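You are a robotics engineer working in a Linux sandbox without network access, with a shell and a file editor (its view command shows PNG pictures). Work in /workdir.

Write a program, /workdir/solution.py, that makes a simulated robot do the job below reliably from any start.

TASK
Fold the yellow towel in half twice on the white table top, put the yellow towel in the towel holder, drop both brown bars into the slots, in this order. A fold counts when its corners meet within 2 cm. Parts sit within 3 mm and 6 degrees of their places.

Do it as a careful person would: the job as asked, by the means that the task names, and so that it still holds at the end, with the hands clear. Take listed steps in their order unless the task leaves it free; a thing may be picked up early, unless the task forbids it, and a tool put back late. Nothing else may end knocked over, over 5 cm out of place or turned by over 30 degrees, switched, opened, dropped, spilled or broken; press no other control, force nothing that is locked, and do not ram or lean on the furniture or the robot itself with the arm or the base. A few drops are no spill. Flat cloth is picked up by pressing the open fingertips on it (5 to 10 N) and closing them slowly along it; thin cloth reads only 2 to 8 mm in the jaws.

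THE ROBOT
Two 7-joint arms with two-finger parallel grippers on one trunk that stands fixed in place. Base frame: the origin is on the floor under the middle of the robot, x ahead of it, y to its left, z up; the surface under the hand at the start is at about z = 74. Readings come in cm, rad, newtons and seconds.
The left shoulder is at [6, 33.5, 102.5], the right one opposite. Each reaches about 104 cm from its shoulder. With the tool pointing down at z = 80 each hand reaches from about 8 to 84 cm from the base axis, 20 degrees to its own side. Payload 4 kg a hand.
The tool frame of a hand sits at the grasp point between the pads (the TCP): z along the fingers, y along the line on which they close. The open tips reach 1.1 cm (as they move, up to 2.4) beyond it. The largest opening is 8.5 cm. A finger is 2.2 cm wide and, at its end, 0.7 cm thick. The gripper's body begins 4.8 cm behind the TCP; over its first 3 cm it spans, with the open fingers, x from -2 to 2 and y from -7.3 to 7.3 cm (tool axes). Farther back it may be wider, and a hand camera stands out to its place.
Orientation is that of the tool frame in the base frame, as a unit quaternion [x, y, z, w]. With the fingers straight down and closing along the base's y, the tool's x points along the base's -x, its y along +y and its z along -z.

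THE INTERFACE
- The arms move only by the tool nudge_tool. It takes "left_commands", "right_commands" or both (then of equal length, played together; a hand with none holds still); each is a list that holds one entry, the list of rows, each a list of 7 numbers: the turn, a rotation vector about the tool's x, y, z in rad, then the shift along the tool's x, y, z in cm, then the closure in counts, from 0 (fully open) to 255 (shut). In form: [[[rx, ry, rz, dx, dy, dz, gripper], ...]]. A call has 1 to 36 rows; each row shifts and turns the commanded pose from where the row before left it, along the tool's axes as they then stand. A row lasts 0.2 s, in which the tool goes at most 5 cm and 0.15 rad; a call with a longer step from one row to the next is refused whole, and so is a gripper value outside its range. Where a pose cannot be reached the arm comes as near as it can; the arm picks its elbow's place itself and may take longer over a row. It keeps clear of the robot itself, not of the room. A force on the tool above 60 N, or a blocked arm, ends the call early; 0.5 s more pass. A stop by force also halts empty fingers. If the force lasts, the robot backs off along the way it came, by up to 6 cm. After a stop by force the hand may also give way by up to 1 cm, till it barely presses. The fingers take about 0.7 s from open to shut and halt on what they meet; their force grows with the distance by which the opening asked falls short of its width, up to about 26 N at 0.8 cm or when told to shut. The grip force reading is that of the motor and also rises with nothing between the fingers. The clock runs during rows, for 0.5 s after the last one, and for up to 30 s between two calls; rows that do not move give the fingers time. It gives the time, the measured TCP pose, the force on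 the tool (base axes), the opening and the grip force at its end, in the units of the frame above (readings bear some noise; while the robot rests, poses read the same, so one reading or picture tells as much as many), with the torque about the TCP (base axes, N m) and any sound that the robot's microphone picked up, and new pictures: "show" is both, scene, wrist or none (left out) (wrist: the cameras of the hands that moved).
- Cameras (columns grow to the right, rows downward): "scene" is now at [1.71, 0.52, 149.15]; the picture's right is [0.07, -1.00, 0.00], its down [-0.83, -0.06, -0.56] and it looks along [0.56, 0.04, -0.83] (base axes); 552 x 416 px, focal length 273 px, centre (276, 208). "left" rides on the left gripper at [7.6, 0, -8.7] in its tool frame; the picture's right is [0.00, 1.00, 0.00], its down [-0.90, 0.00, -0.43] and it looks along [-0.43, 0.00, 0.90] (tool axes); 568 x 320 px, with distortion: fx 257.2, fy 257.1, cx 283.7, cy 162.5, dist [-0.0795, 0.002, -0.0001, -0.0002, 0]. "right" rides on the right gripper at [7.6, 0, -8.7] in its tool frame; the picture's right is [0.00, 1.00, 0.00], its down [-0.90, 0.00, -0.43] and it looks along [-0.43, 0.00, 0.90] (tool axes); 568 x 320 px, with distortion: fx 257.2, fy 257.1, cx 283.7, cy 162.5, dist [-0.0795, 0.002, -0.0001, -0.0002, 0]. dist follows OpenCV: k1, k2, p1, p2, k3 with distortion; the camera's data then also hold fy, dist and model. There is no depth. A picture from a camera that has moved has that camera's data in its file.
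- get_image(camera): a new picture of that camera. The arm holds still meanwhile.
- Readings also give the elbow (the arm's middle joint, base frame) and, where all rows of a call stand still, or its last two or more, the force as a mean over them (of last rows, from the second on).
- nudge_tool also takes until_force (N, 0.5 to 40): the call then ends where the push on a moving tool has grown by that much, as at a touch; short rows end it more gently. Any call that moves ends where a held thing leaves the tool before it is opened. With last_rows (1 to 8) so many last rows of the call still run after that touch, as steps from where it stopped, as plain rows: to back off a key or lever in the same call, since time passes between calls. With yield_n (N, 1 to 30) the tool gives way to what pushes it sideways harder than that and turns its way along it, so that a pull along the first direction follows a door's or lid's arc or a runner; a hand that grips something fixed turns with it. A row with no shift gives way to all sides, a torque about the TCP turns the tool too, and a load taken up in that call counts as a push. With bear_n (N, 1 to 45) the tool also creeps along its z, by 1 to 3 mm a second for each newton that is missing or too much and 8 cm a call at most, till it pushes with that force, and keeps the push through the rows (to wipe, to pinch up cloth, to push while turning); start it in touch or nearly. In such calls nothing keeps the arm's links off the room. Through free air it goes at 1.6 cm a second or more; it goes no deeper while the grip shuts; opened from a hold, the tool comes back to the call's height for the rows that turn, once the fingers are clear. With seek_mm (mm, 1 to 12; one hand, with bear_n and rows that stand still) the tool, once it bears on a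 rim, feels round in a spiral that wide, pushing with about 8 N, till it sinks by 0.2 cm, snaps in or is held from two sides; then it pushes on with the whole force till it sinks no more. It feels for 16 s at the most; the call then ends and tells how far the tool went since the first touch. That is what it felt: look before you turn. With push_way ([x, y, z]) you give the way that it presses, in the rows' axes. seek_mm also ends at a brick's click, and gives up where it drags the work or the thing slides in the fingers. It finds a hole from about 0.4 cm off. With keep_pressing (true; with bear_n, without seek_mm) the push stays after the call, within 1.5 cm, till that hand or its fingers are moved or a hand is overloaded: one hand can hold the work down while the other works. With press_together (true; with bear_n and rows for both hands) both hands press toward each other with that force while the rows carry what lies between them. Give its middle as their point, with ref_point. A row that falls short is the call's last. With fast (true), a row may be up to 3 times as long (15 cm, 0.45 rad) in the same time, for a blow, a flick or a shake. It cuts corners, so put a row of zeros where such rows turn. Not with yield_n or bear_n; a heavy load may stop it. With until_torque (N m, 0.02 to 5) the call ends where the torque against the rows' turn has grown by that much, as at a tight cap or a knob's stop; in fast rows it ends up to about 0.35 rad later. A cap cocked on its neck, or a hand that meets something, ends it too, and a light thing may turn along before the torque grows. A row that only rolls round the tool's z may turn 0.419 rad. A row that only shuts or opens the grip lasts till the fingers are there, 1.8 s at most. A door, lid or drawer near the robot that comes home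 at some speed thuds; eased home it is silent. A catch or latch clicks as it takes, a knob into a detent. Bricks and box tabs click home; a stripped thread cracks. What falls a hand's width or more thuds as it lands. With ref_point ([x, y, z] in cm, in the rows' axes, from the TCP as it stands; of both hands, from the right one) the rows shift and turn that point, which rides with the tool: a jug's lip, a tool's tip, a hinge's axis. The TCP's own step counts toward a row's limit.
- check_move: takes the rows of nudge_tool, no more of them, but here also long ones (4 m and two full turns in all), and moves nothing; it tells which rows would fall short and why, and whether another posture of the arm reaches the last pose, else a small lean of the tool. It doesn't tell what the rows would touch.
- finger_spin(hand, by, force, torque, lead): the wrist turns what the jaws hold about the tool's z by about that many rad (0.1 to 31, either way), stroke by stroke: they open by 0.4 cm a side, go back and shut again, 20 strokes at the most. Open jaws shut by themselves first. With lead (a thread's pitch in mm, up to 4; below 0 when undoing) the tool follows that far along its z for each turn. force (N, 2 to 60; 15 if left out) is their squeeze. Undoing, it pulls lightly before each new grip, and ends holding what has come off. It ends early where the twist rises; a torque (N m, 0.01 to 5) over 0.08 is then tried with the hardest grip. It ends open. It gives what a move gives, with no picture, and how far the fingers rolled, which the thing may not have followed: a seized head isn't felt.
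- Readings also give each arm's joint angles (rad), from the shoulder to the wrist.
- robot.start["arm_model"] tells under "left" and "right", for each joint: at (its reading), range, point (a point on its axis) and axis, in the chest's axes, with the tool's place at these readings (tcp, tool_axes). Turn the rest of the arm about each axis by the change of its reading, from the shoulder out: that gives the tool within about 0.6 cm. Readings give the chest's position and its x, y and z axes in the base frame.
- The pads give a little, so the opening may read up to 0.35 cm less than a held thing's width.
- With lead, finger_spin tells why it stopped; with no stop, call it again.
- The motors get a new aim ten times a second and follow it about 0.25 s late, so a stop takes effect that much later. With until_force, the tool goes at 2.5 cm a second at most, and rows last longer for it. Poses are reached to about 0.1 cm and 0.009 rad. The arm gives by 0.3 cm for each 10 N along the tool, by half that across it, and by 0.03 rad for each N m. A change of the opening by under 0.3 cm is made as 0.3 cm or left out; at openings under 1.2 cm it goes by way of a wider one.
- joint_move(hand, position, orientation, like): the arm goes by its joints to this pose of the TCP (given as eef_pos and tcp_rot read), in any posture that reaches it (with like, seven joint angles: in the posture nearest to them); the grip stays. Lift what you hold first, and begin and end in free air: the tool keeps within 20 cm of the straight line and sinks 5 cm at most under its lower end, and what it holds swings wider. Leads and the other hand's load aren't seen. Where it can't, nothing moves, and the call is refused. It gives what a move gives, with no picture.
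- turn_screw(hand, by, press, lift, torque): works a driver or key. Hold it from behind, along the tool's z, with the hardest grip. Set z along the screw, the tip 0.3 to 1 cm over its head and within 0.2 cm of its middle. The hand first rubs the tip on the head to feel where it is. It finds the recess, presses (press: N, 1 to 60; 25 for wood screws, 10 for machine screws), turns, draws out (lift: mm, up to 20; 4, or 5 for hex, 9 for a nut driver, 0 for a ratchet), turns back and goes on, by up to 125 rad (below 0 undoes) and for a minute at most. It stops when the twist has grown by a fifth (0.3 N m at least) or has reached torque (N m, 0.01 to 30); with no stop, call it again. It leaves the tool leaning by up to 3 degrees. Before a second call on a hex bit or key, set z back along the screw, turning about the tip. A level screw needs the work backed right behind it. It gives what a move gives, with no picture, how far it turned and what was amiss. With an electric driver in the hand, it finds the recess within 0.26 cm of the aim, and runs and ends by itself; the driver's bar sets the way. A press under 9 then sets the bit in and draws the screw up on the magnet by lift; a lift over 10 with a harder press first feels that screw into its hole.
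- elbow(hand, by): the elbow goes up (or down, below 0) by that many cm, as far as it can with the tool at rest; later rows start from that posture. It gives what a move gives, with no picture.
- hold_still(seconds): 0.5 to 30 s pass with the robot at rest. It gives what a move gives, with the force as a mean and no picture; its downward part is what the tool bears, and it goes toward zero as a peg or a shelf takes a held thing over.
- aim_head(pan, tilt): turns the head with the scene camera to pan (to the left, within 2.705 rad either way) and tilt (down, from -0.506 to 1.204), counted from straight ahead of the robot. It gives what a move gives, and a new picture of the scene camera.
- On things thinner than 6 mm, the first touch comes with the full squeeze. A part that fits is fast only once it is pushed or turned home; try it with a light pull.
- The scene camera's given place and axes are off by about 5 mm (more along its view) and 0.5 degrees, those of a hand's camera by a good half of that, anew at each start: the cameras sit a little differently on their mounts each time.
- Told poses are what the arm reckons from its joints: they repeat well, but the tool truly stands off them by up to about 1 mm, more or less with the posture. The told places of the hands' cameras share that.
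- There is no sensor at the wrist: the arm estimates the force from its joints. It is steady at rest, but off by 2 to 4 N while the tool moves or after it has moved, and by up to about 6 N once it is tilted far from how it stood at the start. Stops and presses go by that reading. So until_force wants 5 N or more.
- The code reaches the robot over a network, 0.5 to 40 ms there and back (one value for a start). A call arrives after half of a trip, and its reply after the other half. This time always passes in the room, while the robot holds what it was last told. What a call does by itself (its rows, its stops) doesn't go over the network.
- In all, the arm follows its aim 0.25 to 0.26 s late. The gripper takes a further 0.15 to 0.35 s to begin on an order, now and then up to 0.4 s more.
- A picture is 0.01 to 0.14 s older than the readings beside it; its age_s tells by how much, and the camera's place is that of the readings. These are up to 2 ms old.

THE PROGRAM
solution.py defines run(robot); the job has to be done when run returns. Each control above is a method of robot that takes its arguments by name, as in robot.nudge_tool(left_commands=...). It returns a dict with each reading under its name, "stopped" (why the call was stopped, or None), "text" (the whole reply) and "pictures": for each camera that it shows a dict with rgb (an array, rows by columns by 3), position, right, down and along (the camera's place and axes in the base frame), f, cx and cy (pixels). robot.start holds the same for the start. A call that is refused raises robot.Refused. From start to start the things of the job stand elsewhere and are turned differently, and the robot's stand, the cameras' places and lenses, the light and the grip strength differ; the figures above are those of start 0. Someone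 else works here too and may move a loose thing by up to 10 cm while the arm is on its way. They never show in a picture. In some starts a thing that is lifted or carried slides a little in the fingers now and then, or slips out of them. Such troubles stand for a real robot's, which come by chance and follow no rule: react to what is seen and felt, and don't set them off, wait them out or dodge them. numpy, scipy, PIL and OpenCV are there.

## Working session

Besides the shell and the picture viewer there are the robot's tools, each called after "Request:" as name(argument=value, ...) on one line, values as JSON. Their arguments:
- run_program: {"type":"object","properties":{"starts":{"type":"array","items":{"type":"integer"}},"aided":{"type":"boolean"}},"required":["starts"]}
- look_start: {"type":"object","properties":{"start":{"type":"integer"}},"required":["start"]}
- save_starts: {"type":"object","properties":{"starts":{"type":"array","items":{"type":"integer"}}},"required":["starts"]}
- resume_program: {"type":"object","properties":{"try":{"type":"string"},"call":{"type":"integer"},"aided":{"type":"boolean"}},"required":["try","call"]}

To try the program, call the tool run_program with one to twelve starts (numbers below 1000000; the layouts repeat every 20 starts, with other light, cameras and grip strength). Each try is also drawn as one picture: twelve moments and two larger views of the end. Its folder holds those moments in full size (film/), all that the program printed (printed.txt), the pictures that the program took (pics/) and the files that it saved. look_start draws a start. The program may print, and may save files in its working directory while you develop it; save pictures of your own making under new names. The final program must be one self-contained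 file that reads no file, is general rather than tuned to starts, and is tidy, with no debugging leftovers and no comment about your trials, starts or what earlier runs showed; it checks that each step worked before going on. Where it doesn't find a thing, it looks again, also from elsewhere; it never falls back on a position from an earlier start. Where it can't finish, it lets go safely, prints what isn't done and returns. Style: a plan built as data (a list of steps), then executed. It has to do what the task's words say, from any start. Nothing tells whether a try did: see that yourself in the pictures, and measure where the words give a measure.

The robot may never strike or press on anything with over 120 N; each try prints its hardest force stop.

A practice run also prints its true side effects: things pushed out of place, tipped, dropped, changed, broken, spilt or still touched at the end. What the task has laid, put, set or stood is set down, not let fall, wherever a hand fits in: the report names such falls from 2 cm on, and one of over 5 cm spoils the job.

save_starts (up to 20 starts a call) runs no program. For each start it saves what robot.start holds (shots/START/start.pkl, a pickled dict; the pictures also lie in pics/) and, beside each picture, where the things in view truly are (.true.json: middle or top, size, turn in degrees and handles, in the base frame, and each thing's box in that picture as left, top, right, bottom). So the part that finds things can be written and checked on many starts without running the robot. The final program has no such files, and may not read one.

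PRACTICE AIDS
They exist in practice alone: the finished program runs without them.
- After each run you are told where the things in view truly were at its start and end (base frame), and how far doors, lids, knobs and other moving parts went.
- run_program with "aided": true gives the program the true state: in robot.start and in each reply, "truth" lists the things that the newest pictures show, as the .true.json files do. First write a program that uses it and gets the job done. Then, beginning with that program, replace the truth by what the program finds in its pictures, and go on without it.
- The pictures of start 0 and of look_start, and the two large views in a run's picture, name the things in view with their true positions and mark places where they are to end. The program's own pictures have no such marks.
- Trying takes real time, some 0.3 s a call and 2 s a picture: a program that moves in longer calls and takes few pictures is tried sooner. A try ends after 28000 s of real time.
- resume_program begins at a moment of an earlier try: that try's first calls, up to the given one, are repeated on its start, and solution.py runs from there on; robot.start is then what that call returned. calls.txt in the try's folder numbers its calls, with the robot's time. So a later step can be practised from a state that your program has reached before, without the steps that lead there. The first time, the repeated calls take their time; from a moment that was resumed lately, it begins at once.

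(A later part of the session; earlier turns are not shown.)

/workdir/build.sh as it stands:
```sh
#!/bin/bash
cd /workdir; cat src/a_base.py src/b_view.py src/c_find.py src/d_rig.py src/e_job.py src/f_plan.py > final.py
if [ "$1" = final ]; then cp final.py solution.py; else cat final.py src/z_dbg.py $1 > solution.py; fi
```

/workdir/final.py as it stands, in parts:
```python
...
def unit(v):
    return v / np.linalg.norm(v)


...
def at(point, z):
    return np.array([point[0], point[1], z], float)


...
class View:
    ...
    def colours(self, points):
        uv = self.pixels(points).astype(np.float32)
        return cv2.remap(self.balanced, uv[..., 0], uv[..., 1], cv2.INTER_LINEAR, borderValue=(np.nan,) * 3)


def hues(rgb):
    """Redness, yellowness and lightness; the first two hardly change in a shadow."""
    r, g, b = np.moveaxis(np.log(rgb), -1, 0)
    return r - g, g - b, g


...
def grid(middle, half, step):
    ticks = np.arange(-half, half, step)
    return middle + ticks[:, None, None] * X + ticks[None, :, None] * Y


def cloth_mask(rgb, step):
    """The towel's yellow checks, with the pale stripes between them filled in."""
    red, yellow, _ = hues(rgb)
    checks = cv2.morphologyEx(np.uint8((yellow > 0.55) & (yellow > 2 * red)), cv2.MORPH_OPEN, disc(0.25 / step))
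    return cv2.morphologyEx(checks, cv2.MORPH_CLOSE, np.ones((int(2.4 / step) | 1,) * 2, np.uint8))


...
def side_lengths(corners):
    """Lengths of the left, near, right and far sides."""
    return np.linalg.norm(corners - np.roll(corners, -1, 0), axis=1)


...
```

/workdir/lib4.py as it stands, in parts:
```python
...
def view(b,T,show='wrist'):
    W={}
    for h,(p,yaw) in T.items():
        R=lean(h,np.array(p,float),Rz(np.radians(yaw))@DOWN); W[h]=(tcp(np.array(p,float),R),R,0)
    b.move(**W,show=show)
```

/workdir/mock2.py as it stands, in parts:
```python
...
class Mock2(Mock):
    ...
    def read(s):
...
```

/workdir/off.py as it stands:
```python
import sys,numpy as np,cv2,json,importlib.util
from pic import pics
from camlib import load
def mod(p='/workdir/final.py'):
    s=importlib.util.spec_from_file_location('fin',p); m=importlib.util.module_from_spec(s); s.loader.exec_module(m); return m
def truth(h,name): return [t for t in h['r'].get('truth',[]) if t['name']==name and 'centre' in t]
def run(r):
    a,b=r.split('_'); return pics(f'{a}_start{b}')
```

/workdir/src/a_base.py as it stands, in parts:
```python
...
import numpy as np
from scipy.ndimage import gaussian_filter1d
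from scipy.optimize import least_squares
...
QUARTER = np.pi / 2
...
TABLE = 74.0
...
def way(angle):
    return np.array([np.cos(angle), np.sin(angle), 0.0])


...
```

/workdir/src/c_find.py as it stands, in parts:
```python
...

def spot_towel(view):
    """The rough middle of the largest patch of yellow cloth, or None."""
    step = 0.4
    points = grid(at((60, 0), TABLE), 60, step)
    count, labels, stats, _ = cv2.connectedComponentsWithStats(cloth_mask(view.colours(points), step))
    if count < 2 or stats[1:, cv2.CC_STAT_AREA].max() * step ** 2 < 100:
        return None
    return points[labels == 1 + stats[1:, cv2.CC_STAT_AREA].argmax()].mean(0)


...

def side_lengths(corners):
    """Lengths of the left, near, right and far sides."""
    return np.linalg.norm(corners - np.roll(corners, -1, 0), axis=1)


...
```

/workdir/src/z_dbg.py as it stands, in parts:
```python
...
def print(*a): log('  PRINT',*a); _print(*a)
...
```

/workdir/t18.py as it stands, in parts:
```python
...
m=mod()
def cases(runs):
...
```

View /workdir/v/a.png

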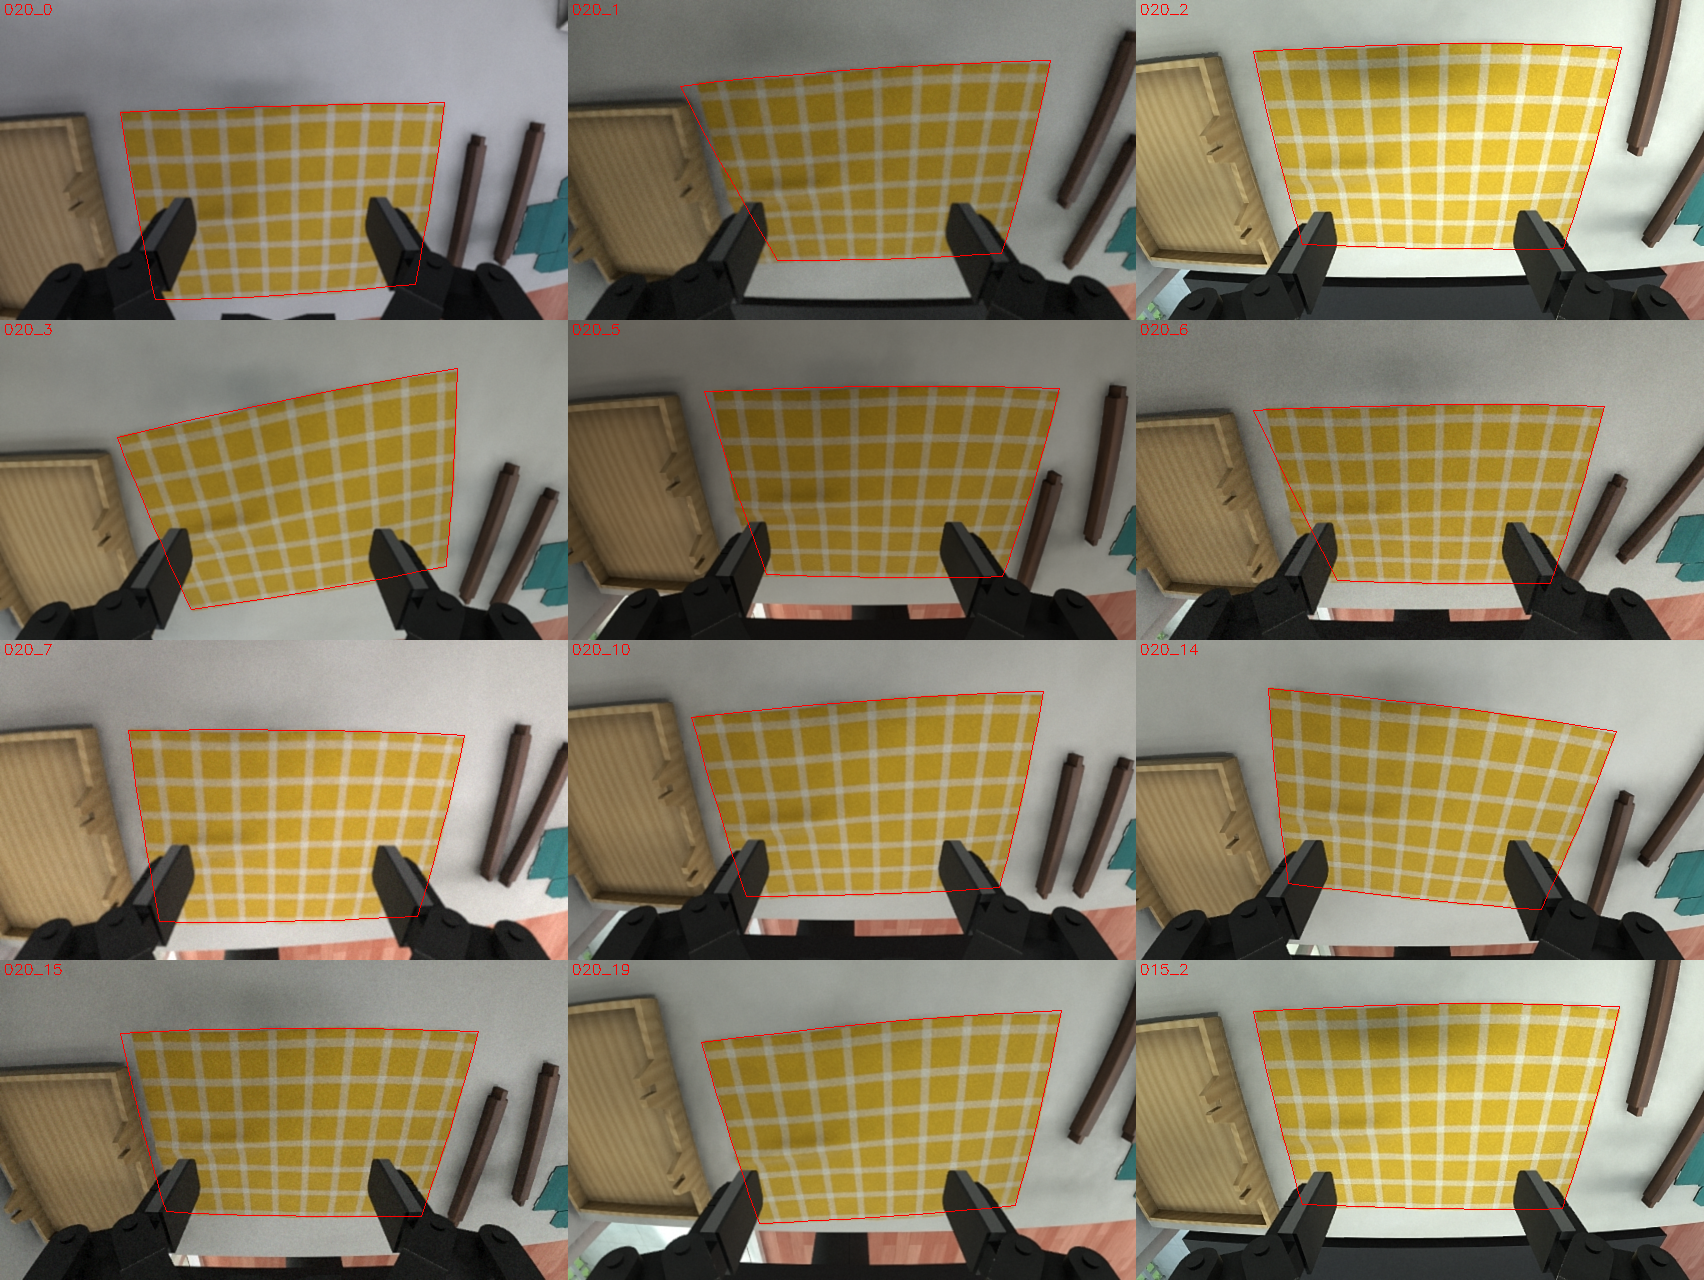

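```bash
cd /workdir && cat > t19.py <<'E'
from t18 import *
def rect(v,c,z,step=0.05,pad=3):
    ex=m.unit(c[0]-c[1]+c[3]-c[2]); ey=np.cross([0,0,1],ex); mid=m.at(c.mean(0),z)
    a=np.arange(18,-18,-step); b=np.arange(24,-24,-step)
    P=mid+a[:,None,None]*ex+b[None,:,None]*ey
    return v.colours(P),a,b
if __name__=='__main__':
  ims=[]
  for name,n,v,t,folds in cases(['020']):
    if folds or name not in('020_1','020_6','020_0','020_3'): continue
    rgb,a,b=rect(v,np.array(t['own_corners']),74.2)
    r,y,l=m.hues(rgb)
    ims.append(np.hstack([np.nan_to_num(rgb[...,::-1])*200,np.dstack([np.nan_to_num(y)*150+30]*3)]).clip(0,255))
    print(name,np.round(np.array(t['own_corners'])-t['centre'],2).tolist())
    print(np.round(y[200,40:130:4],2))
  cv2.imwrite('v/a.png',cv2.resize(np.vstack(ims[1:3]),None,fx=0.8,fy=0.8))
E
python3 t19.py
```

```text
020_0 [[14.6, 20.8, 0.0], [-14.6, 20.8, 0.0], [-14.6, -20.6, 0.0], [14.7, -20.9, 0.0]]
[-0.01 -0.   -0.01 -0.01  0.01  0.07  0.19  0.24  0.25  0.26  0.26  0.26
  0.26  0.26  0.26  0.25  0.25  0.23  0.15  0.08  0.06  0.04  0.06]
020_1 [[13.3, 21.7, 0.0], [-15.9, 19.8, 0.0], [-13.3, -21.5, 0.0], [15.9, -19.9, 0.0]]
[0.01 0.02 0.02 0.02 0.06 0.08 0.19 0.29 0.32 0.31 0.32 0.33 0.35 0.31
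 0.31 0.34 0.38 0.33 0.25 0.16 0.11 0.08 0.1 ]
020_3 [[10.6, 23.2, 0.0], [-18.2, 17.8, 0.0], [-10.6, -22.9, 0.0], [18.2, -17.8, 0.0]]
[0.03 0.03 0.02 0.01 0.03 0.07 0.19 0.31 0.37 0.37 0.37 0.39 0.38 0.38
 0.36 0.37 0.38 0.36 0.33 0.21 0.12 0.1  0.1 ]
020_6 [[14.6, 20.8, 0.0], [-14.6, 20.8, 0.0], [-14.6, -20.6, 0.0], [14.7, -20.9, 0.0]]
[0.01 0.   0.01 0.03 0.01 0.05 0.16 0.25 0.28 0.29 0.27 0.28 0.29 0.29
 0.29 0.27 0.31 0.28 0.23 0.14 0.09 0.06 0.08][ WARN:0@0.903] global loadsave.cpp:1063 imwrite_ Unsupported depth image for selected encoder is fallbacked to CV_8U.
```

View /workdir/v/a.png

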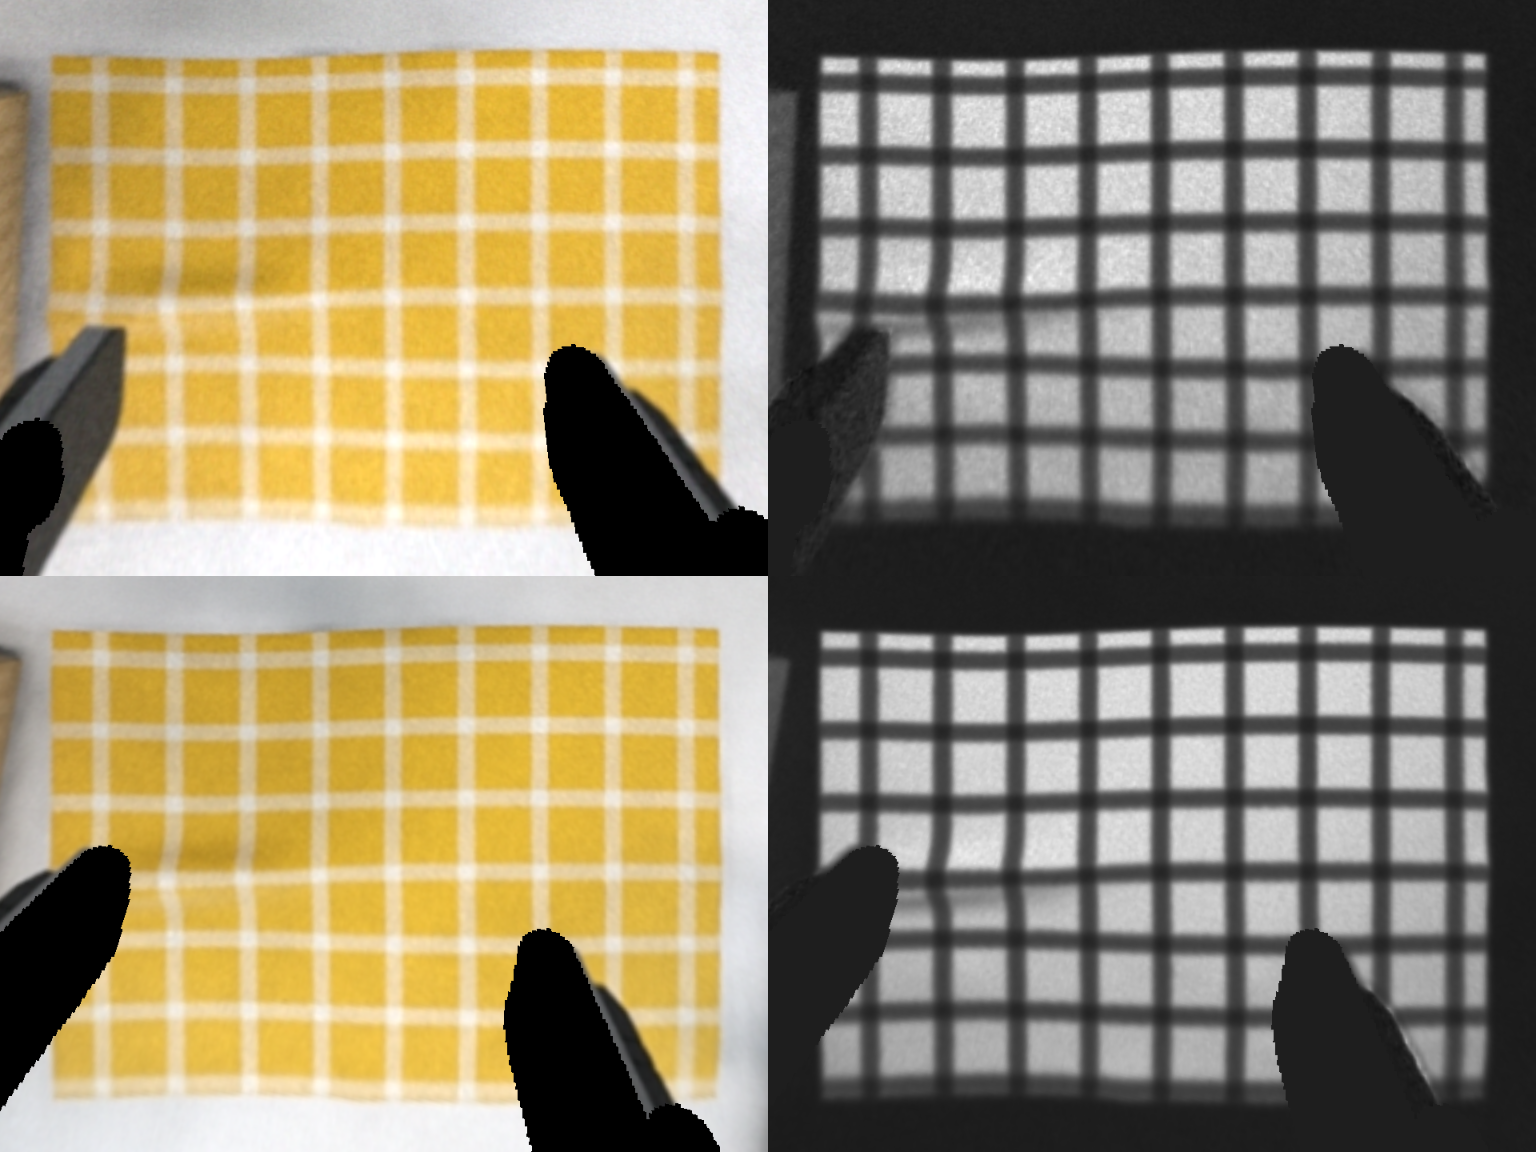

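```bash
cd /workdir && python3 - <<'E'
s=open('src/c_find.py').read()
a=s.index('def spot_towel'); b=s.index('def side_lengths')
new='''def cloth_patch(view, near, radius):
    """The points of the largest patch of yellow cloth, or None."""
    step = 0.3
    points = grid(near, radius, step)
    count, labels, stats, _ = cv2.connectedComponentsWithStats(cloth_mask(view.colours(points), step))
    if count < 2 or stats[1:, cv2.CC_STAT_AREA].max() * step ** 2 < 100:
        return None
    return points[labels == 1 + stats[1:, cv2.CC_STAT_AREA].argmax()]


def spot_towel(view):
    """The towel's rough middle, or None."""
    patch = cloth_patch(view, at((60, 0), TABLE), 60)
    return None if patch is None else patch.mean(0)


def hem_points(view, patch, normal):
    """Where the cloth gives way to the table along one side of a patch."""
    step, along = 0.04, np.cross(Z, normal)
    stations = np.arange((patch @ along).min() + 1, (patch @ along).max() - 1, 0.15)
    across = (patch @ normal).max() + np.arange(-5, 2.4, step)
    points = at((0, 0), patch[0, 2]) + stations[:, None, None] * along + across[:, None] * normal
    _, yellow, light = hues(gaussian_filter(view.colours(points), (1.5, 3, 0), truncate=2))
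    drop = -np.gradient(yellow, step, axis=1)
    peaks = (drop > 0.17) & (drop == maximum_filter1d(np.nan_to_num(drop), 13)) & (yellow > 0.08)
    peaks[:, -15:] = False
    rows, outermost = np.arange(len(stations)), len(across) - 16 - peaks[:, -16::-1].argmax(1)
    beyond = rows, outermost + 14
    on_table = (yellow[beyond] < 0.2) & (light[beyond] > np.nanmedian(light) - 0.45)
    return points[rows, outermost][peaks.any(1) & on_table]


def towel_corners(view, near, z):
    """The corners of the towel's outline (far left, near left, near right, far right), or None."""
    patch = cloth_patch(view, at(near, z), 38)
    if patch is None:
        return None
    angle = (np.radians(cv2.minAreaRect(np.float32(patch[:, :2]))[2]) + np.pi / 4) % QUARTER - np.pi / 4
    lines = []
    for side in range(4):
        hem = hem_points(view, patch, way(angle + side * QUARTER))
        if len(hem) < 25:
            return None
        dx, dy, x, y = cv2.fitLine(np.float32(hem[:, :2]), cv2.DIST_L1, 0, 0.001, 0.001).ravel()
        lines.append([dy, -dx, dx * y - dy * x])
    corners = np.cross(lines, np.roll(lines, -1, 0))
    return np.array([at(c[:2] / c[2], TABLE) for c in corners])


'''
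open('src/c_find.py','w').write(s[:a]+new+s[b:])
s=open('src/a_base.py').read().replace('import gaussian_filter1d','import gaussian_filter, gaussian_filter1d, maximum_filter1d'); open('src/a_base.py','w').write(s)
E
./build.sh; python3 t18.py 0 020 015
```

```text
020_0 24 [28.5 41.7 29.9 41.4] [[-0.5, -0.0], [0.2, 0.1], [-0.6, -0.2], [-0.0, 0.3]]
020_1 28 [28.3 41.7 30.1 41.5] [[-0.4, -0.1], [0.5, 0.1], [-0.6, -0.2], [0.2, 0.0]]
020_2 24 [28.3 41.6 30.3 41.6] [[-0.4, -0.0], [0.6, -0.0], [-0.8, -0.3], [0.2, 0.0]]
020_3 24 [28.5 41.4 30.1 41.6] [[-0.3, -0.2], [0.5, -0.1], [-0.6, -0.3], [0.2, 0.1]]
020_5 24 [28.6 41.9 30.1 41.5] [[-0.5, -0.2], [0.2, -0.0], [-0.6, -0.5], [0.2, -0.1]]
020_6 24 [28.4 41.7 30.3 41.6] [[-0.3, -0.1], [0.5, 0.0], [-0.8, -0.3], [0.1, 0.0]]
020_7 24 [28.5 41.9 29.9 41.5] [[-0.3, -0.0], [0.4, 0.2], [-0.3, -0.2], [0.3, 0.2]]
020_10 24 [28.5 41.7 30.2 41.5] [[-0.5, -0.2], [0.3, 0.0], [-0.9, -0.4], [0.0, -0.0]]
020_14 24 [28.4 41.8 30.1 41.5] [[-0.5, -0.1], [0.4, -0.0], [-0.8, -0.2], [0.1, -0.0]]
020_15 24 [28.5 41.8 30.1 41.6] [[-0.4, 0.0], [0.4, 0.2], [-0.6, -0.2], [0.2, 0.2]]
020_19 24 [28.7 41.8 29.7 41.5] [[-0.3, -0.2], [0.3, 0.3], [-0.1, -0.2], [0.3, 0.1]]
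015_2 24 [28.3 41.6 30.2 41.6] [[-0.4, -0.0], [0.6, -0.0], [-0.8, -0.2], [0.1, 0.0]]
015_3 24 [28.6 41.5 29.7 41.6] [[-0.4, -0.2], [0.3, -0.2], [-0.2, -0.3], [0.2, 0.1]]
015_7 24 [28.4 41.8 29.9 41.4] [[-0.3, -0.1], [0.5, 0.2], [-0.3, -0.2], [0.3, 0.2]]
015_7 51 [29.  33.3 29.6 37.4] [[0.6, 0.0], [1.7, 0.2], [0.4, -0.4], [0.5, 0.2]]
015_7 55 [28.8 33.6 30.1 37.3] [[0.6, -0.1], [1.8, 0.3], [-0.1, -0.5], [0.5, 0.2]]
015_14 24 [28.5 41.7 30.1 41.6] [[-0.5, -0.0], [0.4, -0.1], [-0.7, -0.2], [0.1, -0.1]]
015_16 24 [28.3 41.6 30.1 41.6] [[-0.3, 0.0], [0.7, 0.1], [-0.5, -0.1], [0.2, 0.1]]
015_18 24 [28.5 41.6 29.9 41.5] [[-0.3, -0.1], [0.5, -0.1], [-0.4, -0.2], [0.2, 0.1]]
```

```bash
cd /workdir && cat > t20.py <<'E'
from t18 import *
ims=[]
for name,n,v,t,folds in cases(sys.argv[2:]):
    if folds!=int(sys.argv[1]): continue
    c=np.array(t['own_corners']); o=m.towel_corners(v,np.array(t['centre']),74.2+0.2*folds)
    if o is None: print(name,n,None); continue
    k=np.linalg.norm(o[:,None]-c[None],axis=2).argmin(0)
    print(name,n,np.round(m.side_lengths(o),1),k,np.round((c-o[k])[:,:2],1).tolist())
    step=0.08; a=np.arange(14,-14,-step); b=np.arange(18,-18,-step); mid=m.at(o.mean(0),74.2+0.2*folds)
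    im=(np.nan_to_num(v.colours(mid+a[:,None,None]*m.X+b[None,:,None]*m.Y))[...,::-1]*200).clip(0,255).astype(np.uint8).copy()
    px=lambda p:np.int32(np.round([(18-(p[1]-mid[1]))/step,(14-(p[0]-mid[0]))/step]))
    cv2.polylines(im,[np.array([px(p) for p in o])],True,(0,0,255),1)
    for p in c: cv2.circle(im,tuple(map(int,px(p))),2,(255,0,0),-1)
    cv2.putText(im,name,(3,14),0,0.5,(0,0,255),1); ims.append(im)
ims=ims[:12]; ims+=[ims[0]*0]*(-len(ims)%4)
cv2.imwrite('v/a.png',np.vstack([np.hstack(ims[i:i+4]) for i in range(0,len(ims),4)]))
E
python3 t20.py 2 020 015; python3 t20.py 1 020 015
```

```text
020_0 68 [20.3 14.2 20.8 17.3] [1 1 1 0] [[-0.2, 0.5], [0.5, -2.6], [9.6, 2.5], [-3.0, -1.0]]
020_2 68 [26.9 17.7 20.8 20.4] [1 1 0 1] [[0.7, -2.6], [-0.5, -3.2], [-12.3, -4.1], [12.7, 1.8]]
020_5 68 [21.5 14.5 22.8 18. ] [1 1 1 0] [[-0.5, 0.6], [0.7, -4.9], [10.1, 1.1], [-8.1, 0.4]]
020_7 68 [20.5 14.8 21.2 14.8] [1 1 1 1] [[-0.3, 0.0], [-0.3, -1.0], [0.2, -0.5], [0.3, -0.1]]
020_7 72 [20.5 14.8 21.2 14.9] [1 1 1 1] [[-0.2, 0.1], [-0.2, -0.9], [0.3, -0.4], [0.4, -0.0]]
020_10 68 [20.5 15.  21.8 14.8] [1 1 1 1] [[-0.2, 0.2], [-0.5, -2.1], [0.2, -0.3], [-0.0, -0.2]]
020_10 72 [20.5 15.  21.8 14.9] [1 1 1 1] [[-0.2, 0.3], [-0.5, -2.0], [0.2, -0.2], [-0.0, -0.1]]
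020_14 68 [20.7 14.9 21.2 15. ] [1 1 1 1] [[0.0, 0.0], [-0.2, -1.1], [0.4, -0.6], [0.1, -0.3]]
020_14 72 [20.6 14.9 21.2 15.1] [1 1 1 1] [[-0.0, 0.0], [-0.2, -1.1], [0.4, -0.6], [0.1, -0.3]]
020_15 68 [21.5 15.7 20.5 15.1] [1 1 1 1] [[0.1, -1.6], [1.1, -1.0], [1.1, -0.4], [1.1, -0.1]]
020_15 72 [21.5 15.6 20.5 15.1] [1 1 1 1] [[0.1, -1.6], [1.1, -1.0], [1.1, -0.4], [1.1, -0.1]]
020_19 68 [19.4 15.1 21.2 15.3] [1 1 1 1] [[-0.1, -0.0], [-1.5, -3.0], [-0.6, -1.0], [-0.3, 0.1]]
020_19 72 [19.5 15.1 21.1 15.3] [1 1 1 1] [[-0.0, -0.0], [-1.4, -3.0], [-0.5, -1.0], [-0.2, 0.1]]
015_2 68 [27.6 13.9 19.8 24.7] [1 1 3 0] [[-0.3, 0.8], [-0.5, 0.3], [-5.5, 10.8], [-12.2, -2.5]]
015_2 72 [28.3 13.7 19.5 25.2] [1 1 3 0] [[-0.3, 1.1], [-0.5, 0.6], [-5.4, 10.7], [-12.5, -3.1]]
015_2 76 [28.7 13.4 19.5 25.7] [1 1 3 0] [[-0.4, 1.4], [-0.6, 0.9], [-5.4, 10.7], [-12.6, -3.6]]
015_2 80 [28.2 13.7 19.6 25.2] [1 1 3 0] [[-0.4, 1.1], [-0.6, 0.6], [-5.5, 10.7], [-12.4, -3.1]]
015_2 84 [28.2 13.8 19.6 25.2] [1 1 3 0] [[-0.3, 1.1], [-0.5, 0.6], [-5.4, 10.7], [-12.4, -3.1]]
015_3 71 [20.3 15.  21.6 15. ] [1 1 1 1] [[-0.3, 0.1], [-0.6, -2.4], [0.5, -0.3], [0.2, 0.1]]
015_3 75 [20.3 15.  21.6 15. ] [1 1 1 1] [[-0.3, 0.2], [-0.6, -2.3], [0.5, -0.2], [0.2, 0.2]]
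015_14 68 [25.9 26.  19.8 16.5] [1 1 0 1] [[-0.6, -11.8], [-0.9, -11.3], [-8.1, -1.8], [11.0, -4.1]]
015_14 72 [26.2 26.4 19.7 16.2] [1 1 0 1] [[-0.5, -12.1], [-0.8, -11.6], [-8.1, -1.5], [11.1, -4.4]]
015_14 76 [26.1 26.3 19.8 16.3] [1 1 0 1] [[-0.5, -12.1], [-0.8, -11.6], [-8.0, -1.6], [11.1, -4.4]]
015_14 80 [26.3 26.5 19.7 16.2] [1 1 0 1] [[-0.5, -12.3], [-0.8, -11.8], [-8.1, -1.4], [11.1, -4.6]]
015_14 84 [26.2 26.4 19.7 16.2] [1 1 0 1] [[-0.5, -12.2], [-0.8, -11.7], [-8.0, -1.5], [11.1, -4.5]]
015_18 71 [20.8 16.3 21.  15.2] [1 1 1 1] [[-0.2, -1.4], [-0.8, -4.1], [-0.5, -3.1], [1.0, 0.0]]
015_18 75 [20.7 16.3 21.  15.2] [1 1 1 1] [[-0.3, -1.4], [-0.9, -4.1], [-0.6, -3.1], [0.9, 0.0]]
015_18 79 [20.7 16.3 21.  15.2] [1 1 1 1] [[-0.3, -1.4], [-0.9, -4.1], [-0.6, -3.1], [0.9, 0.0]]
015_18 83 [20.9 16.3 20.9 15.2] [1 1 1 1] [[-0.3, -1.4], [-0.9, -4.1], [-0.6, -3.1], [0.9, 0.0]]
015_18 87 [20.9 16.3 20.9 15.2] [1 1 1 1] [[-0.2, -1.4], [-0.8, -4.1], [-0.5, -3.1], [1.0, 0.0]]
020_0 44 [20.3 29.6 20.5 29.3] [1 2 2 1] [[0.0, 0.3], [-0.0, -0.2], [0.6, 0.0], [0.8, 0.2]]
020_0 48 [20.3 29.6 20.6 29.3] [1 2 2 1] [[0.0, 0.2], [0.0, -0.2], [0.6, 0.0], [0.8, 0.1]]
020_1 48 [19.1 35.6 22.4 29.8] [1 2 2 1] [[0.5, 0.2], [0.1, 5.9], [5.2, 0.7], [-1.8, -5.4]]
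020_2 44 [22.  29.4 21.1 29.4] [1 2 2 1] [[-0.1, 0.2], [0.2, -0.3], [2.6, -0.2], [3.1, 0.1]]
020_2 48 [22.  29.4 21.  29.5] [1 2 2 1] [[-0.1, 0.3], [0.2, -0.2], [2.6, -0.1], [3.1, 0.2]]
020_3 44 [20.4 29.6 20.5 29.6] [1 2 2 1] [[-0.1, 0.3], [-0.1, -0.1], [0.8, 0.0], [0.4, 0.0]]
020_3 48 [20.2 29.6 20.5 29.5] [1 2 2 1] [[-0.2, 0.3], [-0.2, -0.1], [0.7, 0.0], [0.3, 0.0]]
020_3 67 [20.5 29.3 20.7 28.2] [1 2 2 1] [[0.0, -0.2], [0.0, 0.0], [0.6, 0.0], [0.6, 0.1]]
020_5 44 [20.3 31.8 22.4 29.6] [1 2 2 1] [[-0.0, 0.6], [-0.0, 2.4], [4.3, 0.3], [0.3, -2.0]]
020_5 48 [20.3 31.9 22.5 29.6] [1 2 2 1] [[0.0, 0.5], [-0.0, 2.4], [4.3, 0.3], [0.3, -2.1]]
020_6 44 [19.9 34.6 24.  29.9] [1 2 2 1] [[-0.1, 0.5], [0.3, 5.1], [7.6, 0.7], [0.1, -4.4]]
020_7 44 [20.2 29.6 20.7 29.4] [1 2 2 1] [[-0.0, 0.2], [-0.1, -0.2], [0.3, 0.1], [0.7, 0.3]]
020_7 48 [20.3 29.7 20.7 29.4] [1 2 2 1] [[-0.1, 0.1], [-0.1, -0.2], [0.3, 0.1], [0.6, 0.2]]
020_10 44 [20.3 29.7 20.8 29.3] [1 2 2 1] [[0.1, 0.3], [0.2, -0.0], [0.7, 0.4], [0.8, 0.4]]
020_10 48 [20.1 29.8 20.9 29.3] [1 2 2 1] [[0.1, 0.2], [0.2, 0.0], [0.7, 0.4], [0.8, 0.3]]
020_14 44 [20.5 29.9 20.6 29.2] [1 2 2 1] [[0.1, -0.0], [0.4, -0.0], [1.0, 0.3], [0.4, 0.1]]
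020_14 48 [20.6 29.9 20.6 29.2] [1 2 2 1] [[0.0, -0.0], [0.4, -0.0], [1.0, 0.3], [0.3, 0.1]]
020_15 44 [20.9 30.2 19.6 29.2] [1 2 2 1] [[-0.0, -0.4], [0.3, -0.2], [-0.1, 0.6], [0.3, 0.1]]
020_15 48 [21.  30.3 19.4 29.2] [1 2 2 1] [[0.0, -0.4], [0.2, -0.2], [-0.2, 0.6], [0.3, 0.1]]
020_19 44 [20.3 29.6 20.4 29.5] [1 2 2 1] [[-0.1, 0.2], [-0.2, -0.2], [0.9, -0.1], [0.4, -0.1]]
020_19 48 [20.1 29.6 20.4 29.5] [1 2 2 1] [[-0.2, 0.2], [-0.1, -0.2], [1.0, -0.1], [0.3, -0.1]]
015_2 46 [20.9 30.8 19.6 29.1] [1 2 2 1] [[-0.1, -0.7], [0.5, 0.1], [-0.2, 1.3], [0.3, 0.1]]
015_2 50 [21.  30.7 19.5 29.2] [1 2 2 1] [[-0.1, -0.7], [0.4, 0.1], [-0.3, 1.3], [0.3, 0.1]]
015_3 46 [19.6 29.6 20.5 29.5] [1 2 2 1] [[-0.1, 0.3], [-0.2, -0.0], [1.1, 0.1], [0.6, 0.1]]
015_3 50 [19.9 29.6 20.3 29.5] [1 2 2 1] [[-0.1, 0.3], [-0.2, -0.1], [1.1, 0.0], [0.6, 0.1]]
015_7 82 [29.  30.5 29.9 24.3] [0 1 2 3] [[0.6, -0.0], [-0.2, 0.2], [1.5, 0.5], [1.2, 0.2]]
015_7 86 [29.3 30.8 29.5 24.2] [0 1 2 3] [[0.4, 0.0], [-0.1, 0.2], [1.0, 0.9], [1.2, 0.1]]
015_7 90 [29.2 30.6 29.8 24.3] [0 1 2 3] [[0.4, -0.0], [-0.2, 0.3], [1.4, 0.6], [1.3, 0.1]]
015_14 46 [21.1 31.  19.2 28.9] [1 2 2 1] [[0.0, -1.0], [0.5, 0.1], [-0.2, 1.5], [0.5, 0.0]]
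015_14 50 [21.1 30.9 19.2 29. ] [1 2 2 1] [[0.0, -0.9], [0.5, 0.1], [-0.2, 1.5], [0.5, 0.1]]
015_16 46 [20.3 32.  20.9 29.6] [1 2 2 1] [[-0.6, -2.3], [2.2, -0.2], [-0.1, 2.3], [0.1, 0.0]]
015_16 50 [20.3 32.1 20.7 29.5] [1 2 2 1] [[-0.6, -2.4], [2.1, -0.2], [-0.2, 2.3], [0.1, -0.1]]
015_16 54 [20.3 32.  20.8 29.6] [1 2 2 1] [[-0.6, -2.3], [2.2, -0.2], [-0.1, 2.3], [0.1, 0.0]]
015_16 58 [20.2 32.1 20.8 29.5] [1 2 2 1] [[-0.6, -2.4], [2.2, -0.2], [-0.1, 2.3], [0.1, -0.1]]
015_16 62 [20.3 32.  20.8 29.6] [1 2 2 1] [[-0.6, -2.3], [2.2, -0.2], [-0.1, 2.3], [0.1, 0.0]]
015_18 46 [20.5 29.8 20.4 29.8] [1 2 2 1] [[-0.1, 0.0], [-0.2, -0.1], [0.3, 0.5], [0.2, 0.1]]
015_18 50 [20.5 29.8 20.4 29.8] [1 2 2 1] [[-0.1, 0.0], [-0.3, -0.1], [0.2, 0.5], [0.2, 0.1]]
```

View /workdir/v/a.png

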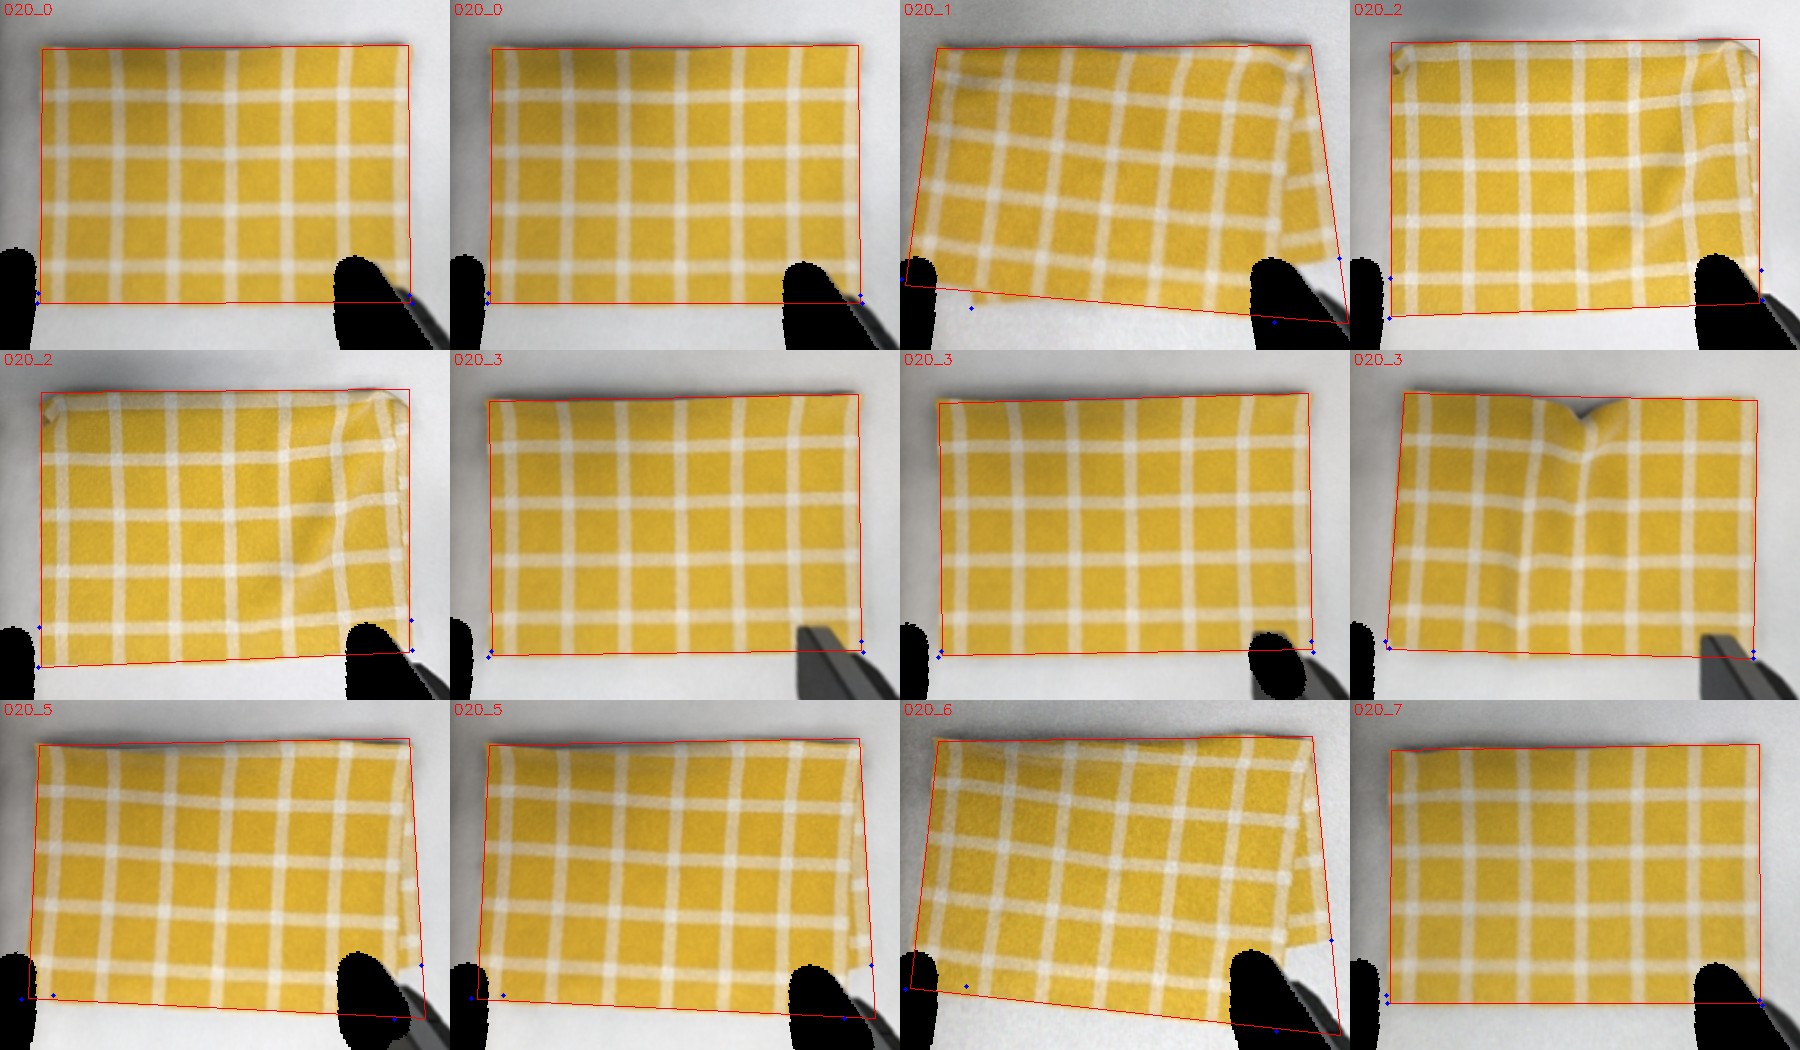

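```bash
cd /workdir && python3 t17.py 020 2>&1 | grep -v "T  in" | cut -c1-170; python3 t14.py 012 013 015 | cut -c1-170
```

```text
020_start0 VAR (3.4, -0.2, 3.4, 0.15)
    F1 lat R -0.03 L -0.09 in 1.5 1.2 g0.24/0.29 take [1.4 1.6 1.7 1.5] far [0.8 -0.1] near [0.6 0.2] skew 0.0
    F2 lat R  0.35/ 0.29 L  0.35 in 1.9/1.2 g0.40/0.84 take [0.7 1.7 1.7 0.6] y [1.3 2.0 -3.1] x [17.3 9.8 0.7] M 17.4
020_start1 VAR (3.4, 0.2, 4.0, 0.15)
    F1 lat R -2.20 L  1.07 in 1.5 1.4 g0.28/0.25 take [1.7 1.5 3.3 1.4] far [-2.3 -5.6] near [5.1 -5.2] skew -3.4
020_start2 VAR (3.4, -0.6, 4.5, 0.15)
    F1 lat R -0.68 L -0.65 in 1.5 1.5 g0.40/0.19 take [1.7 1.6 3.5 1.4] far [3.2 -0.1] near [2.4 0.1] skew 1.4
    F2 lat R  0.08/ 0.19 L  0.08 in 1.9/-0.9 g0.45/0.29 take [1.5 1.8 1.0 1.0] y [4.4 -0.6 -0.6] x [12.0 13.9 -1.2] M 15.1
020_start3 VAR (4.0, -0.2, 3.4, 0.55)
    F1 lat R -0.15 L -0.23 in 1.8 1.2 g0.28/0.28 take [1.9 1.6 1.7 1.6] far [0.5 -0.3] near [0.9 0.1] skew 0.4
    F2 lat R  0.67/ 0.78 L  0.67 in 2.0/1.3 g0.36/0.04 take [0.5 0.4 0.3 -0.1] y [0.3 -29.1 -29.1] x [0.6 -0.2 -0.8] M 29.4
020_start5 VAR (4.0, 0.2, 4.0, 0.55)
    F1 lat R -1.22 L  0.42 in 1.5 1.5 g0.25/0.25 take [1.6 1.4 1.9 1.8] far [0.3 -2.6] near [4.3 -2.1] skew -1.6
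    F2 lat R -0.63/ 1.58 L -0.63 in 2.0/-0.4 g0.44/0.29 take [1.9 2.1 1.8 1.6] y [3.9 0.5 -5.5] x [13.5 10.6 1.2] M 15.6
020_start6 VAR (4.0, -0.6, 4.5, 0.55)
    F1 lat R -3.28 L  0.06 in 1.2 1.5 g0.28/0.28 take [2.1 1.5 1.8 1.6] far [0.2 -4.9] near [7.3 -4.4] skew -3.4
020_start7 VAR (4.3, -0.2, 3.4, -0.25)
    F1 lat R -0.09 L -0.25 in 1.7 1.2 g0.23/0.23 take [1.8 1.6 1.8 1.6] far [0.7 0.1] near [0.4 0.3] skew -0.1
    F2 lat R -0.14/-0.34 L -0.14 in 2.0/1.4 g0.35/0.39 take [1.6 1.6 1.5 1.6] y [-0.1 -0.5 -1.0] x [0.6 0.5 0.0] M 1.1
020_start10 VAR (4.3, 0.2, 4.0, -0.25)
    F1 lat R  0.01 L  0.05 in 1.4 1.6 g0.24/0.24 take [1.7 1.6 1.8 1.7] far [0.7 0.1] near [0.5 0.4] skew 0.1
    F2 lat R -0.30/-0.55 L -0.30 in 1.7/1.1 g0.40/0.24 take [1.9 1.6 1.4 1.9] y [-0.4 -0.5 -2.3] x [0.2 0.4 -0.3] M 2.4
020_start12 VAR (4.3, -0.6, 4.5, -0.25)
020_start14 VAR (4.6, -0.3, 4.0, 0.15)
    F1 lat R -0.40 L -0.43 in 1.4 1.5 g0.32/0.29 take [2.0 2.0 2.5 1.8] far [0.3 0.1] near [0.6 0.3] skew 1.1
    F2 lat R  0.27/ 0.08 L  0.27 in 1.7/1.3 g0.48/0.40 take [1.5 2.0 1.9 1.5] y [-0.3 -0.6 -1.1] x [0.1 0.4 -0.2] M 1.2
020_start15 VAR (4.6, -0.3, 4.5, 0.15)
    F1 lat R  0.27 L  0.35 in 1.5 1.4 g0.30/0.23 take [1.7 2.4 3.6 1.8] far [0.3 0.5] near [-0.4 0.8] skew 2.3
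    F2 lat R  0.72/ 0.06 L  0.72 in 1.6/1.6 g0.42/0.49 take [2.3 2.1 1.9 1.9] y [1.5 1.2 0.6] x [1.0 1.0 1.0] M 1.8
020_start19 VAR (4.6, -0.3, 4.9, 0.15)
    F1 lat R -0.39 L -0.34 in 1.8 1.2 g0.25/0.25 take [2.0 1.6 1.7 1.7] far [0.5 -0.3] near [1.1 0.1] skew 0.2
    F2 lat R  0.25/ 0.35 L  0.25 in 2.1/1.3 g0.32/0.32 take [1.5 1.9 1.9 1.4] y [0.1 -1.0 -3.0] x [-0.2 -0.5 -1.4] M 3.3
012_start0   R lat top  0.15 bot  0.05 in top 2.0 bot 1.7 g0.53 | L lat -0.16 in 19.2 g0.40 | F1 0.4 0.5 => y(c3,c2,c1) [-0.1 -0.5 -1.2] M 1.3
012_start1   R lat top  0.12 bot  0.01 in top 2.1 bot 1.5 g0.45 | L lat -0.09 in 19.3 g0.45 | F1 0.6 0.7 => y(c3,c2,c1) [-0.3 -0.5 -1. ] M 1.1
012_start3   R lat top  0.44 bot -0.04 in top 2.0 bot 1.5 g0.72 | L lat  0.59 in 19.1 g0.36 | F1 1.4 0.6 => y(c3,c2,c1) [ 0.6  0.  -0.6] M 1.7
012_start5   R lat top  0.23 bot -0.02 in top 2.1 bot 1.6 g0.51 | L lat  0.03 in 19.1 g0.32 | F1 0.6 0.7 => y(c3,c2,c1) [-0.4 -0.6 -1.1] M 1.2
012_start6   R lat top  0.27 bot -0.02 in top 2.1 bot 1.6 g0.55 | L lat -0.05 in 19.2 g0.35 | F1 0.5 0.7 => y(c3,c2,c1) [-0.2 -0.5 -1.1] M 1.2
012_start10  R lat top  0.49 bot -0.58 in top 1.8 bot 2.0 g0.40 | L lat  0.67 in 18.9 g0.43 | F1 1.1 1.5 => y(c3,c2,c1) [1.4 0.8 0.3] M 1.5
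012_start11  R lat top  0.64 bot -0.17 in top 1.8 bot 1.9 g0.60 | L lat  0.52 in 18.9 g0.32 | F1 0.8 1.1 => y(c3,c2,c1) [ 1.   0.6 -0.6] M 1.8
012_start12  R lat top  0.10 bot -0.00 in top 1.9 bot 1.5 g0.50 | L lat -0.10 in 19.2 g0.36 | F1 0.4 0.6 => y(c3,c2,c1) [-0.1 -0.4 -1.1] M 1.2
012_start14  R lat top  0.56 bot -0.10 in top 1.8 bot 2.0 g0.84 | L lat  0.35 in 19.0 g0.89 | F1 0.6 1.1 => y(c3,c2,c1) [1.3 0.7 0.1] M 1.6
012_start15  R lat top  0.26 bot -0.03 in top 2.0 bot 1.7 g0.61 | L lat -0.01 in 19.1 g0.46 | F1 0.3 0.6 => y(c3,c2,c1) [ 0.1 -0.3 -1. ] M 1.2
012_start19  R lat top  0.22 bot -0.08 in top 2.0 bot 1.4 g0.80 | L lat  0.02 in 19.3 g0.55 | F1 0.6 0.9 => y(c3,c2,c1) [ 0.9  0.7 -0.6] M 1.6
013_start0   R lat top  0.64 bot -0.17 in top 1.7 bot 1.7 g0.40 | L lat  0.74 in 19.0 g0.92 | F1 1.1 1.3 => y(c3,c2,c1) [1.4 1.1 0.4] M 1.7
013_start1   R lat top  0.10 bot -0.05 in top 1.9 bot 1.5 g0.39 | L lat -0.13 in 19.2 g0.39 | F1 0.4 0.7 => y(c3,c2,c1) [-0.2 -0.5 -1. ] M 1.1
013_start3   R lat top  0.40 bot  0.07 in top 2.1 bot 1.2 g0.76 | L lat  0.59 in 19.2 g0.32 | F1 1.8 0.5 => y(c3,c2,c1) [ 0.3  0.  -0.4] M 2.2
013_start5   R lat top  0.24 bot -0.01 in top 1.9 bot 1.4 g0.40 | L lat -0.06 in 19.3 g0.40 | F1 0.6 0.7 => y(c3,c2,c1) [-0.1 -0.4 -0.9] M 1.0
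013_start6   R lat top  0.26 bot  0.03 in top 1.9 bot 1.4 g0.47 | L lat -0.06 in 19.2 g0.35 | F1 0.5 0.6 => y(c3,c2,c1) [ 0.3 -0.5 -1. ] M 1.8
013_start7   R lat top  0.12 bot -0.03 in top 2.0 bot 1.4 g0.39 | L lat  0.04 in 19.3 g0.35 | F1 0.7 0.5 => y(c3,c2,c1) [-0.1 -0.4 -1.1] M 1.2
013_start10  R lat top  0.07 bot -0.13 in top 2.0 bot 1.5 g0.40 | L lat -0.08 in 19.2 g0.40 | F1 0.5 0.7 => y(c3,c2,c1) [-0.1 -0.4 -1. ] M 1.1
013_start11  R lat top  0.16 bot -0.04 in top 2.0 bot 1.4 g0.36 | L lat -0.06 in 19.3 g0.32 | F1 0.5 0.8 => y(c3,c2,c1) [-0.2 -0.7 -1.2] M 1.3
013_start12  R lat top  0.16 bot  0.01 in top 1.9 bot 1.6 g0.50 | L lat -0.01 in 19.2 g0.40 | F1 0.4 0.5 => y(c3,c2,c1) [-0.2 -0.4 -1. ] M 1.1
013_start14  R lat top  0.19 bot -0.06 in top 2.0 bot 1.6 g0.48 | L lat -0.02 in 19.2 g0.36 | F1 0.4 0.7 => y(c3,c2,c1) [ 0.  -0.5 -1.1] M 1.2
013_start15  R lat top  0.24 bot -0.05 in top 1.9 bot 1.6 g0.42 | L lat -0.00 in 19.2 g0.46 | F1 0.3 0.6 => y(c3,c2,c1) [-0.2 -0.5 -1.1] M 1.2
013_start19  R lat top  0.17 bot  0.02 in top 1.9 bot 1.4 g0.40 | L lat -0.07 in 19.3 g0.36 | F1 0.6 0.6 => y(c3,c2,c1) [-0.1 -0.4 -1. ] M 1.1
015_start2   R lat top  0.58 bot -0.43 in top 2.5 bot 2.6 g0.96 | L lat  0.19 in 18.8 g0.35 | F1 0.9 1.4 => y(c3,c2,c1) [ 7.8 -3.  -0.5] M 16.0
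015_start3   R lat top  0.05 bot  0.11 in top 2.8 bot 1.8 g0.32 | L lat -0.22 in 18.9 g0.36 | F1 0.7 1.3 => y(c3,c2,c1) [ 0.  -0.4 -2.5] M 2.6
015_start14  R lat top  0.76 bot -0.45 in top 2.3 bot 2.4 g1.08 | L lat  0.39 in 18.5 g0.40 | F1 1.1 1.6 => y(c3,c2,c1) [ 7.7 -0.8  0.5] M 16.4
015_start18  R lat top  0.14 bot -0.21 in top 2.9 bot 2.5 g0.36 | L lat -0.13 in 19.2 g0.84 | F1 0.3 0.8 => y(c3,c2,c1) [ 1.4 -1.7 -2.7] M 4.5
```

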